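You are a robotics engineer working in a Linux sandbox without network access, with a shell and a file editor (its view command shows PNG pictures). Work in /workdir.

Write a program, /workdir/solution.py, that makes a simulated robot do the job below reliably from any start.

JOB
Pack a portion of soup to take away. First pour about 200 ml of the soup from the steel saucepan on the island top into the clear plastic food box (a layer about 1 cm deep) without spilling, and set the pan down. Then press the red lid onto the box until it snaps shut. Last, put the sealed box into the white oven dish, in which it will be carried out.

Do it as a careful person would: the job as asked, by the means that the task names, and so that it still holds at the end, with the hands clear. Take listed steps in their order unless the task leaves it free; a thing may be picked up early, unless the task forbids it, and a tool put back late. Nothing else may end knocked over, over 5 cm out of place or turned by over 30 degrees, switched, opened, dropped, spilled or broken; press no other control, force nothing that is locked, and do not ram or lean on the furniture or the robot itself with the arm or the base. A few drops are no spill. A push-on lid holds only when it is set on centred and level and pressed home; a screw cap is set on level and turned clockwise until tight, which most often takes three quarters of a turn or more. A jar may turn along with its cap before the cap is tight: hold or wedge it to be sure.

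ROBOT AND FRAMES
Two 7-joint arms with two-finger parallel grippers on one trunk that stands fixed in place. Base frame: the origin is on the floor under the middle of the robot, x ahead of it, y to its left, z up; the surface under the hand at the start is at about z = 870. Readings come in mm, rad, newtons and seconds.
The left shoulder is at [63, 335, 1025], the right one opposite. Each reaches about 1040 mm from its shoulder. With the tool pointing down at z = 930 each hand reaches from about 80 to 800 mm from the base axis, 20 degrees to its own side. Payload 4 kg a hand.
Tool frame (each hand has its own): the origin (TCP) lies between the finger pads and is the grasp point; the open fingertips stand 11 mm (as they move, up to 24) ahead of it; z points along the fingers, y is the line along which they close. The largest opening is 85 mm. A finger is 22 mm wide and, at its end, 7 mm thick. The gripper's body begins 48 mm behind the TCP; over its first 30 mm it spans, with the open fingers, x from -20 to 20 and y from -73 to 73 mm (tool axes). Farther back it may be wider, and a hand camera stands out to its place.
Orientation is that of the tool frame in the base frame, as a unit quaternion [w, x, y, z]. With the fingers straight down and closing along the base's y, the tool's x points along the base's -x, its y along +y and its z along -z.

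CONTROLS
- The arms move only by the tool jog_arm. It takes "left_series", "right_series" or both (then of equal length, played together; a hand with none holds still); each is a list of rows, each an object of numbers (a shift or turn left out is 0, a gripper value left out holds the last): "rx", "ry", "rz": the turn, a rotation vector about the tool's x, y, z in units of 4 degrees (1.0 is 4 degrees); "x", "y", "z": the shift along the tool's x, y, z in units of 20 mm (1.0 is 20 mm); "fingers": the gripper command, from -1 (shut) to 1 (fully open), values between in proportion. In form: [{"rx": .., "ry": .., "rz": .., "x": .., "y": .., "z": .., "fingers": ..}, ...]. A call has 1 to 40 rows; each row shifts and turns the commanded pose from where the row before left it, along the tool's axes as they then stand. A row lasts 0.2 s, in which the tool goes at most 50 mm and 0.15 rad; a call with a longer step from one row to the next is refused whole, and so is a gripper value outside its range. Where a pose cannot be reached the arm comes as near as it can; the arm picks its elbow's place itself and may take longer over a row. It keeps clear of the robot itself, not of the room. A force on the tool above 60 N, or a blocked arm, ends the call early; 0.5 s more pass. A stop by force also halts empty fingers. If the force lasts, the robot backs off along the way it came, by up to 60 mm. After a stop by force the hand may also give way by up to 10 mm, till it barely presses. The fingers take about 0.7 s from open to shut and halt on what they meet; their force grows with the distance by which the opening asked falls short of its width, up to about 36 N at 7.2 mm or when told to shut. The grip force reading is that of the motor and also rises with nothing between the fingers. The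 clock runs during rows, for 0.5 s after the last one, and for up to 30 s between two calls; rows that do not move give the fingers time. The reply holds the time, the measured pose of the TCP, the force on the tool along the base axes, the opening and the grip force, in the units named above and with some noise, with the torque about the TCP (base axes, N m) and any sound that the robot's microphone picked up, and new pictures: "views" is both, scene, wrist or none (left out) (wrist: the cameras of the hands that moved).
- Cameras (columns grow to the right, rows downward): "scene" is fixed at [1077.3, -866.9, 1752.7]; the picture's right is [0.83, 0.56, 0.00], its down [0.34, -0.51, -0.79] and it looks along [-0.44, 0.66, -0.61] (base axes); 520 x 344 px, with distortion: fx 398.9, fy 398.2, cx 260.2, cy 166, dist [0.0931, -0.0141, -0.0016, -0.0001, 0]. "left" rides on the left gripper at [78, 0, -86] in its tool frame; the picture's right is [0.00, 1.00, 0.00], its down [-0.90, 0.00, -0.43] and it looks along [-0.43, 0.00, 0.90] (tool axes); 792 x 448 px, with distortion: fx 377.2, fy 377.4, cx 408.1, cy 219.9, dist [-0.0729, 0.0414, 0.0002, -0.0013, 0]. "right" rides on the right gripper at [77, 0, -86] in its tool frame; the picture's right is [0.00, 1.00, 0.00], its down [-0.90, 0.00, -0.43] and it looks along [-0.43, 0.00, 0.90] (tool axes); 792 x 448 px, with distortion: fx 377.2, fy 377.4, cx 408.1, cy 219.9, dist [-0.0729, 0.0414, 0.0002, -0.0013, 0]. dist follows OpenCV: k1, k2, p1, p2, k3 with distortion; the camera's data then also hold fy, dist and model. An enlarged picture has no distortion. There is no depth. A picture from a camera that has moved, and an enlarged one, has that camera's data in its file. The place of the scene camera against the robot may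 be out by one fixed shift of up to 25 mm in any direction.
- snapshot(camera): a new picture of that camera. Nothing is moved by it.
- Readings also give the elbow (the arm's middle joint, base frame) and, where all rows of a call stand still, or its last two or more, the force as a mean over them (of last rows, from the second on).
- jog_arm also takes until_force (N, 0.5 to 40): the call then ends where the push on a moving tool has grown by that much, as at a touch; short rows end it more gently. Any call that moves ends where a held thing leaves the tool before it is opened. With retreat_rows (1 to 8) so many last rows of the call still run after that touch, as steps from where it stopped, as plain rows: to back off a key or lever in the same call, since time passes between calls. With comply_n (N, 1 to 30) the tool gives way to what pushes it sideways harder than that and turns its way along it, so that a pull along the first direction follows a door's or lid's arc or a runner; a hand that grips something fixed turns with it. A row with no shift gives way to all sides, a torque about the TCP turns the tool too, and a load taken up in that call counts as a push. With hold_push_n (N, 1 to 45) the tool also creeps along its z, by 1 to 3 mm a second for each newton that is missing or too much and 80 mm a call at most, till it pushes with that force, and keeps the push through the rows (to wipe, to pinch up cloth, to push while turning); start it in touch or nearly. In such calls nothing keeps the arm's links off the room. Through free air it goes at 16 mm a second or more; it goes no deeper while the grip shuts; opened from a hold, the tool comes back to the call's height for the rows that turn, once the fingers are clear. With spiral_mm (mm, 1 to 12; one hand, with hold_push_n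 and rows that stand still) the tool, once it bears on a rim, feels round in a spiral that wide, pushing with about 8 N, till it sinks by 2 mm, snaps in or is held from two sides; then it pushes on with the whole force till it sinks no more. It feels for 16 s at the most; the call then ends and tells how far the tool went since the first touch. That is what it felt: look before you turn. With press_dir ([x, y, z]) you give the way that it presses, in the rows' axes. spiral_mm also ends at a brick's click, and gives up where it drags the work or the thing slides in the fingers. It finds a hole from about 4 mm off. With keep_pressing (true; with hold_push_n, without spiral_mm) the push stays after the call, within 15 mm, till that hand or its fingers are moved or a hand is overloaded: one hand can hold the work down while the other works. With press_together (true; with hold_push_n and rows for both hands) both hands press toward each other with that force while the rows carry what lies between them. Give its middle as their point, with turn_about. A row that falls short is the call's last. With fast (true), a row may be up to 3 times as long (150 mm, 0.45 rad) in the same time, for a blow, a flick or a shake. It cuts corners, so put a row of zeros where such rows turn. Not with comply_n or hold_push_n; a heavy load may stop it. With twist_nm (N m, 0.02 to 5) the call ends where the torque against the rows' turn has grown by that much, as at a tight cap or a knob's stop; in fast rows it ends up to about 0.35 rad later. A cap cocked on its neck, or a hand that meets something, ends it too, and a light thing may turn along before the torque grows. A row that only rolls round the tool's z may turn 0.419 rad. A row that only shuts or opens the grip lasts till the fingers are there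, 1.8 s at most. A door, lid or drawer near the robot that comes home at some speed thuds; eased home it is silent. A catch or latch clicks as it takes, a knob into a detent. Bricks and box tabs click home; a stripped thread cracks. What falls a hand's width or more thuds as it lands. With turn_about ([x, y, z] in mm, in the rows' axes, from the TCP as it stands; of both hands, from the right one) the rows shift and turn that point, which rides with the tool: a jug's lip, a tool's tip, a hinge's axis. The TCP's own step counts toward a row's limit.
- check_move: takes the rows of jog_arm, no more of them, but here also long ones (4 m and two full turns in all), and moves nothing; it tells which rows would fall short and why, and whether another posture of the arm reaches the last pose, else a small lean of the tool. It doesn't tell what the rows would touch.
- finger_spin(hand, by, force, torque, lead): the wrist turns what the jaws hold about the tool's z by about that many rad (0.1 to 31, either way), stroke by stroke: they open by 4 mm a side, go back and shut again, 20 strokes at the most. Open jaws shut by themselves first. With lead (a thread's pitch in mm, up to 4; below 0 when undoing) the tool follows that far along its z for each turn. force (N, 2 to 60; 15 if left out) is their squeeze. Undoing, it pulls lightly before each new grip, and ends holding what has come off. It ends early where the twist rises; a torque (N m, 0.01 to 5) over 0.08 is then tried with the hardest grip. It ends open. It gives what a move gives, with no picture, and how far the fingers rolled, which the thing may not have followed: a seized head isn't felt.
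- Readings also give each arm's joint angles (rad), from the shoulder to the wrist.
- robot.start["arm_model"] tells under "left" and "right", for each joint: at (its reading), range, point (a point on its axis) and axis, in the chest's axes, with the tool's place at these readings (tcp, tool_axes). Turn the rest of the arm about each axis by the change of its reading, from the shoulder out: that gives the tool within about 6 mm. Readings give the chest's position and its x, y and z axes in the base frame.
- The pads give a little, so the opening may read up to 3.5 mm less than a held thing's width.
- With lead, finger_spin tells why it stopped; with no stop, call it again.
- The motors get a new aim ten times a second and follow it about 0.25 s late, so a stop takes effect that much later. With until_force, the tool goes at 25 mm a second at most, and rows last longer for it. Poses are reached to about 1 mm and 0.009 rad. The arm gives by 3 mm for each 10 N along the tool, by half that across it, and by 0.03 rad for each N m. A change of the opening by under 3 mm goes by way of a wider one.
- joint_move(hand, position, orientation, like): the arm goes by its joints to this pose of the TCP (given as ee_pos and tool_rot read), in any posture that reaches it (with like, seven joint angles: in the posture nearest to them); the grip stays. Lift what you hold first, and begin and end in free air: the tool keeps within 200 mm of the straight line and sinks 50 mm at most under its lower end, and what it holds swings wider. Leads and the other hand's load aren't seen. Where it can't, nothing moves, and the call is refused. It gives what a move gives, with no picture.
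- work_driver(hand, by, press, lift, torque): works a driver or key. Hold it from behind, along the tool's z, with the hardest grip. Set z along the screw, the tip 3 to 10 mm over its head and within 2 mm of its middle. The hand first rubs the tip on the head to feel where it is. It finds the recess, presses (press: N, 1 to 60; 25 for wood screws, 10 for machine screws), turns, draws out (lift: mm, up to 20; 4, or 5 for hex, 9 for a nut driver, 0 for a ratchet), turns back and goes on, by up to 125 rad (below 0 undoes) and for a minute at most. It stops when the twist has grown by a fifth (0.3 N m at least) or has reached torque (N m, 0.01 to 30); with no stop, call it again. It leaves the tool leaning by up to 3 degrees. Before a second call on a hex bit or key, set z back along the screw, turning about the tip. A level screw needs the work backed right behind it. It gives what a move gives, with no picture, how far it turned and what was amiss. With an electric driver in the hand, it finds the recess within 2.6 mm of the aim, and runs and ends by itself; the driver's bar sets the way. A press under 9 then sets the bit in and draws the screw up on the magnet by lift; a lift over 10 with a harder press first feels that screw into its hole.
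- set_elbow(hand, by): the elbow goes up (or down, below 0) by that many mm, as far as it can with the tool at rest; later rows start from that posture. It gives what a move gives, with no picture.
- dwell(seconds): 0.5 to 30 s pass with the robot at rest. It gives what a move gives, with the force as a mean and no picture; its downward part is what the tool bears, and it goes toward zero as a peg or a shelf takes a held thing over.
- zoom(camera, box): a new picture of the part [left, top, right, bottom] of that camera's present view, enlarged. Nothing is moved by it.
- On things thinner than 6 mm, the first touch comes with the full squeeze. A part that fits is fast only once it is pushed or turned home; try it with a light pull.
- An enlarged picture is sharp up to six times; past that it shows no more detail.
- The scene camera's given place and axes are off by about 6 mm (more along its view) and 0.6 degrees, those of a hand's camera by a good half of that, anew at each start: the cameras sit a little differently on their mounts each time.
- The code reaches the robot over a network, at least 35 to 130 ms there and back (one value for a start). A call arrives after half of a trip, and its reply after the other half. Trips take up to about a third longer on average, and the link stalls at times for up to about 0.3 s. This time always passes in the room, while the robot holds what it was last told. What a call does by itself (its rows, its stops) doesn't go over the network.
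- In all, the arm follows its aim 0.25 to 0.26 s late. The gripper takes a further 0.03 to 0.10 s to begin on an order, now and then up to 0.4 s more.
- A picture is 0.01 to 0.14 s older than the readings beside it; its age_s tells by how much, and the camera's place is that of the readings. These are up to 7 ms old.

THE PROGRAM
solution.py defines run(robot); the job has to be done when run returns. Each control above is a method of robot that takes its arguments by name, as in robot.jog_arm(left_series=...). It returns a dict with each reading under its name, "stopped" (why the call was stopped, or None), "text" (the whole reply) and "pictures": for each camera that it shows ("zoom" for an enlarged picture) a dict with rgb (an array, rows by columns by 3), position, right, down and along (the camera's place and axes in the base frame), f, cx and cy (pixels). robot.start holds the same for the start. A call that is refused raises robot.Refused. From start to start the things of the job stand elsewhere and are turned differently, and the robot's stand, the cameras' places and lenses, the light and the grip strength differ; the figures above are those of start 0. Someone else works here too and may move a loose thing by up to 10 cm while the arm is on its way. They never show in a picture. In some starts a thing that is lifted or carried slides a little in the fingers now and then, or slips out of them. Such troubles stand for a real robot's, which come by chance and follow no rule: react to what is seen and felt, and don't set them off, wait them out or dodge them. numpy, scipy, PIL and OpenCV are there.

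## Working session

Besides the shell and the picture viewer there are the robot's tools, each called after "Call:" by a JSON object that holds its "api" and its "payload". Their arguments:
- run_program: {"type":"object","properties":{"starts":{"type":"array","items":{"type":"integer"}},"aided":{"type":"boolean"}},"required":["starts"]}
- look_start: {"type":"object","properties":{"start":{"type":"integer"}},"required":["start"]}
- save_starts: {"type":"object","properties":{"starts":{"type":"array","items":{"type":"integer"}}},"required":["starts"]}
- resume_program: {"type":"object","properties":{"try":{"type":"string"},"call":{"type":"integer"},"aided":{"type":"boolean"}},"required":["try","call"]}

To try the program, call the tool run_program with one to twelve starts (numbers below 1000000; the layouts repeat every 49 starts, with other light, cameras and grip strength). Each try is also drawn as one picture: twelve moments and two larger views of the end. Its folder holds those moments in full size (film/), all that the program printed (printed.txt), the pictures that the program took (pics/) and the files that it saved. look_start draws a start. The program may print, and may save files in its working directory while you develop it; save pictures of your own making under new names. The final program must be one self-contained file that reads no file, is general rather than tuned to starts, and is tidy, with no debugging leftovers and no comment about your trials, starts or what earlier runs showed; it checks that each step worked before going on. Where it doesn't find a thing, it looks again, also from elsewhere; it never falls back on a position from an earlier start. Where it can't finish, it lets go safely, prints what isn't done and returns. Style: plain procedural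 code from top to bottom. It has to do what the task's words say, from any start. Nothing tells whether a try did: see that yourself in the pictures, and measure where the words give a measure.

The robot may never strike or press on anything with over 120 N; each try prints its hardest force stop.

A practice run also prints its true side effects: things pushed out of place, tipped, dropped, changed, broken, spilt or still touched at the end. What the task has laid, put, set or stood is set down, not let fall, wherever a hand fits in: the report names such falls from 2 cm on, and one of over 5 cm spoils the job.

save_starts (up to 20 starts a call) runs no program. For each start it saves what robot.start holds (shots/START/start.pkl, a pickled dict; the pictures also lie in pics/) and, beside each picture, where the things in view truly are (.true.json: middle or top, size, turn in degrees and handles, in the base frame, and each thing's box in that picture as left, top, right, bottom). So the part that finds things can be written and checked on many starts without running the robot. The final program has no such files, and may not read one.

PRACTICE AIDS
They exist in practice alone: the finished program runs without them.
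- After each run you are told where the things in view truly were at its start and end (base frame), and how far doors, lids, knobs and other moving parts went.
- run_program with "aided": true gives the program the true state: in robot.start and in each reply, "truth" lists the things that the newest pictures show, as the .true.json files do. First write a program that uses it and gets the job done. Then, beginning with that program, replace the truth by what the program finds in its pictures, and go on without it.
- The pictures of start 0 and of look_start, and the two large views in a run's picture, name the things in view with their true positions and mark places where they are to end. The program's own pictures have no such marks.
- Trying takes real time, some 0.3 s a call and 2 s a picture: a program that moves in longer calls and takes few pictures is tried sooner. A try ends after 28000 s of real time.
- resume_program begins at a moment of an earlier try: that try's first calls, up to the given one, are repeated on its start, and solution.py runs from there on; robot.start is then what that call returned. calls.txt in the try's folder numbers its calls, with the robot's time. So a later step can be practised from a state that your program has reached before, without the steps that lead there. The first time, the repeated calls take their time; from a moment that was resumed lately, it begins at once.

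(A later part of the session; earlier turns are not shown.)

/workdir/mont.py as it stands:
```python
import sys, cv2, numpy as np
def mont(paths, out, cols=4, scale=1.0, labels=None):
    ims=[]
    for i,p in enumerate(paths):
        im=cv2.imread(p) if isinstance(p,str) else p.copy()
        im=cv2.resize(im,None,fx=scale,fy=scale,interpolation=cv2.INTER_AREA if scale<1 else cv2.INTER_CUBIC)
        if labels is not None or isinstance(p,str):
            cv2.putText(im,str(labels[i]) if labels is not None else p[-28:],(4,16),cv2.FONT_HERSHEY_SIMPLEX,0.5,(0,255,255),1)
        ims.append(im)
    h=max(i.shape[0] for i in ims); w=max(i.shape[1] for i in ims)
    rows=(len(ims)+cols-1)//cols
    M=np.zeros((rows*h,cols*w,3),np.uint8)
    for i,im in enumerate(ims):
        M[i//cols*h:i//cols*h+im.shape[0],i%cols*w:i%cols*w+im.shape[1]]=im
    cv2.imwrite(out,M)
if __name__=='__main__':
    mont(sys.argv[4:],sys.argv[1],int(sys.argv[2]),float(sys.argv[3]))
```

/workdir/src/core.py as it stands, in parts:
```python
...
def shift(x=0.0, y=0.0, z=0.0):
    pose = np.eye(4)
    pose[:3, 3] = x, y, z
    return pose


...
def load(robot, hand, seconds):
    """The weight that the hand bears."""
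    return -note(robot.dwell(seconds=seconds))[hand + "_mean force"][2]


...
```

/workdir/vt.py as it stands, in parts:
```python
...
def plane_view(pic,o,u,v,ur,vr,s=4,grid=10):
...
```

View /workdir/view/a.png

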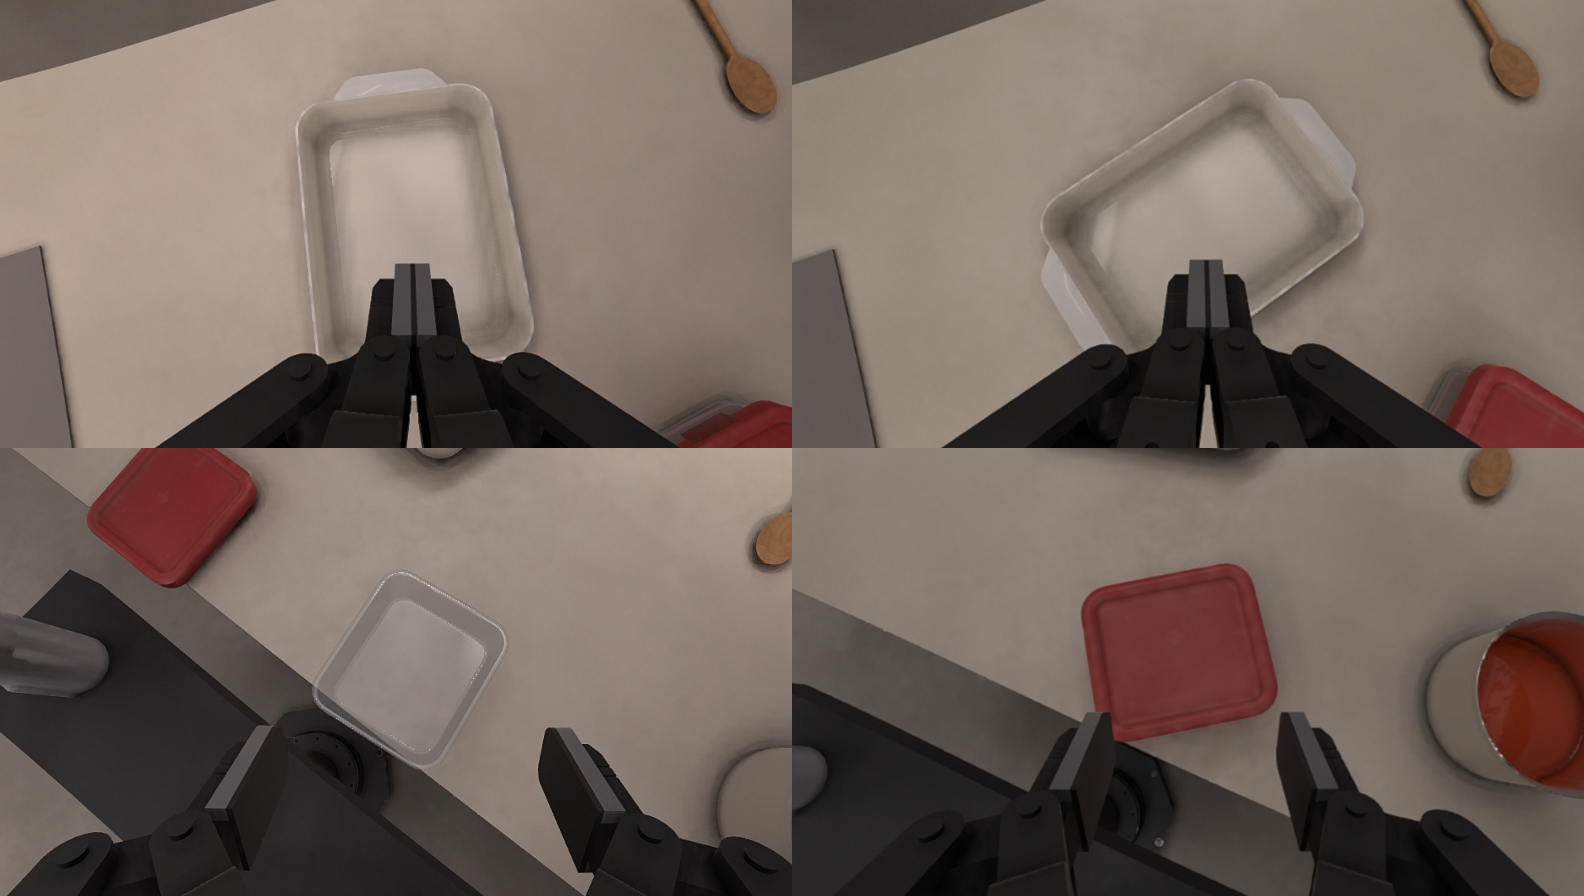

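```bash
cd /workdir && python3 - <<'EOF'
import pickle,cv2,numpy as np
from mont import mont
from vt import *
ims=[]
d=pickle.load(open('runs/024_start9/log044.pkl','rb')); t=d['truth']['oven dish']; a=np.radians(t['yaw']); u=[np.cos(a),np.sin(a),0]; v=[-np.sin(a),np.cos(a),0]
for z in (930,875): ims.append(plane_view(d['pic'],[*t['centre'][:2],z],u,v,(-190,190),(-130,130),s=2.1,grid=20))
d=pickle.load(open('runs/024_start2/log002.pkl','rb')); t=d['truth']['food box']; a=np.radians(t['yaw']); u=[np.cos(a),np.sin(a),0]; v=[-np.sin(a),np.cos(a),0]
for z in (931,872): ims.append(plane_view(d['pic'],[*t['centre'][:2],z],u,v,(-130,130),(-100,100),s=2.7,grid=20))
mont(ims,'view/a.png',2,1)
EOF
```

```text
(no output)
```

View /workdir/view/a.png

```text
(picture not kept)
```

```bash
cd /workdir && cat plantest.py
cat > src/see0.py <<'EOF'

PAN_RADIUS, PAN_HEIGHT = 89.0, 97.0
LID_SIZE = (185.0, 165.0)
BOX_SIZE = (177.0, 157.0, 61.0)
LID_PANEL = 13.2
LID_SEAT = 52.0
DISH_FLOOR = 5.0
POUR_CLEARANCE = 80.0
CARRY_TILT = 12.0
WEIGH_TILT = 24.0
PORTION = 2.06
BOX_CARRY = 85.0
def camera_pose(picture):
    pose = shift(*picture["position"])
    pose[:3, :3] = np.column_stack([picture["right"], picture["down"], picture["along"]])
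    return pose
def loop(a,b,r,z,n=64):
    t=np.linspace(0,2*np.pi,n,endpoint=False); c,s=np.cos(t),np.sin(t); k=1/np.maximum(abs(c)/a,abs(s)/b) if r<min(a,b) else a
    return np.stack([k*c,k*s,0*t+z],1)
OUTLINE={'pan':np.vstack([loop(89,89,89,97),[[-x,0,88] for x in range(100,260,15)]]),'dish':np.vstack([loop(147,109,30,60),loop(175,55,10,58)]),'box':loop(88,78,24,61),'lid':loop(92,82,27,15)}
EOF
```

```text
import sys,time,json,pickle
exec(open('solution.py').read())
for i in range(49):
    s=pickle.load(open(f'shots/{i}/start.pkl','rb')); note(s)
    for t in json.load(open(f'shots/{i}/pics/000_scene.true.json'))['things']: TRUTH[t['name']]=t
    pan,box=true_pose('pan'),true_pose('box'); t0=time.time()
    try:
        hand,tw,hd,q=plan_pour(pan,box); print(i,hand,'yaw',round(wrap(yaw_of(pan))),'twist',tw,'heading',round(wrap(hd)),q.round(1),round(time.time()-t0,1))
    except RuntimeError as e: print(i,e)
```

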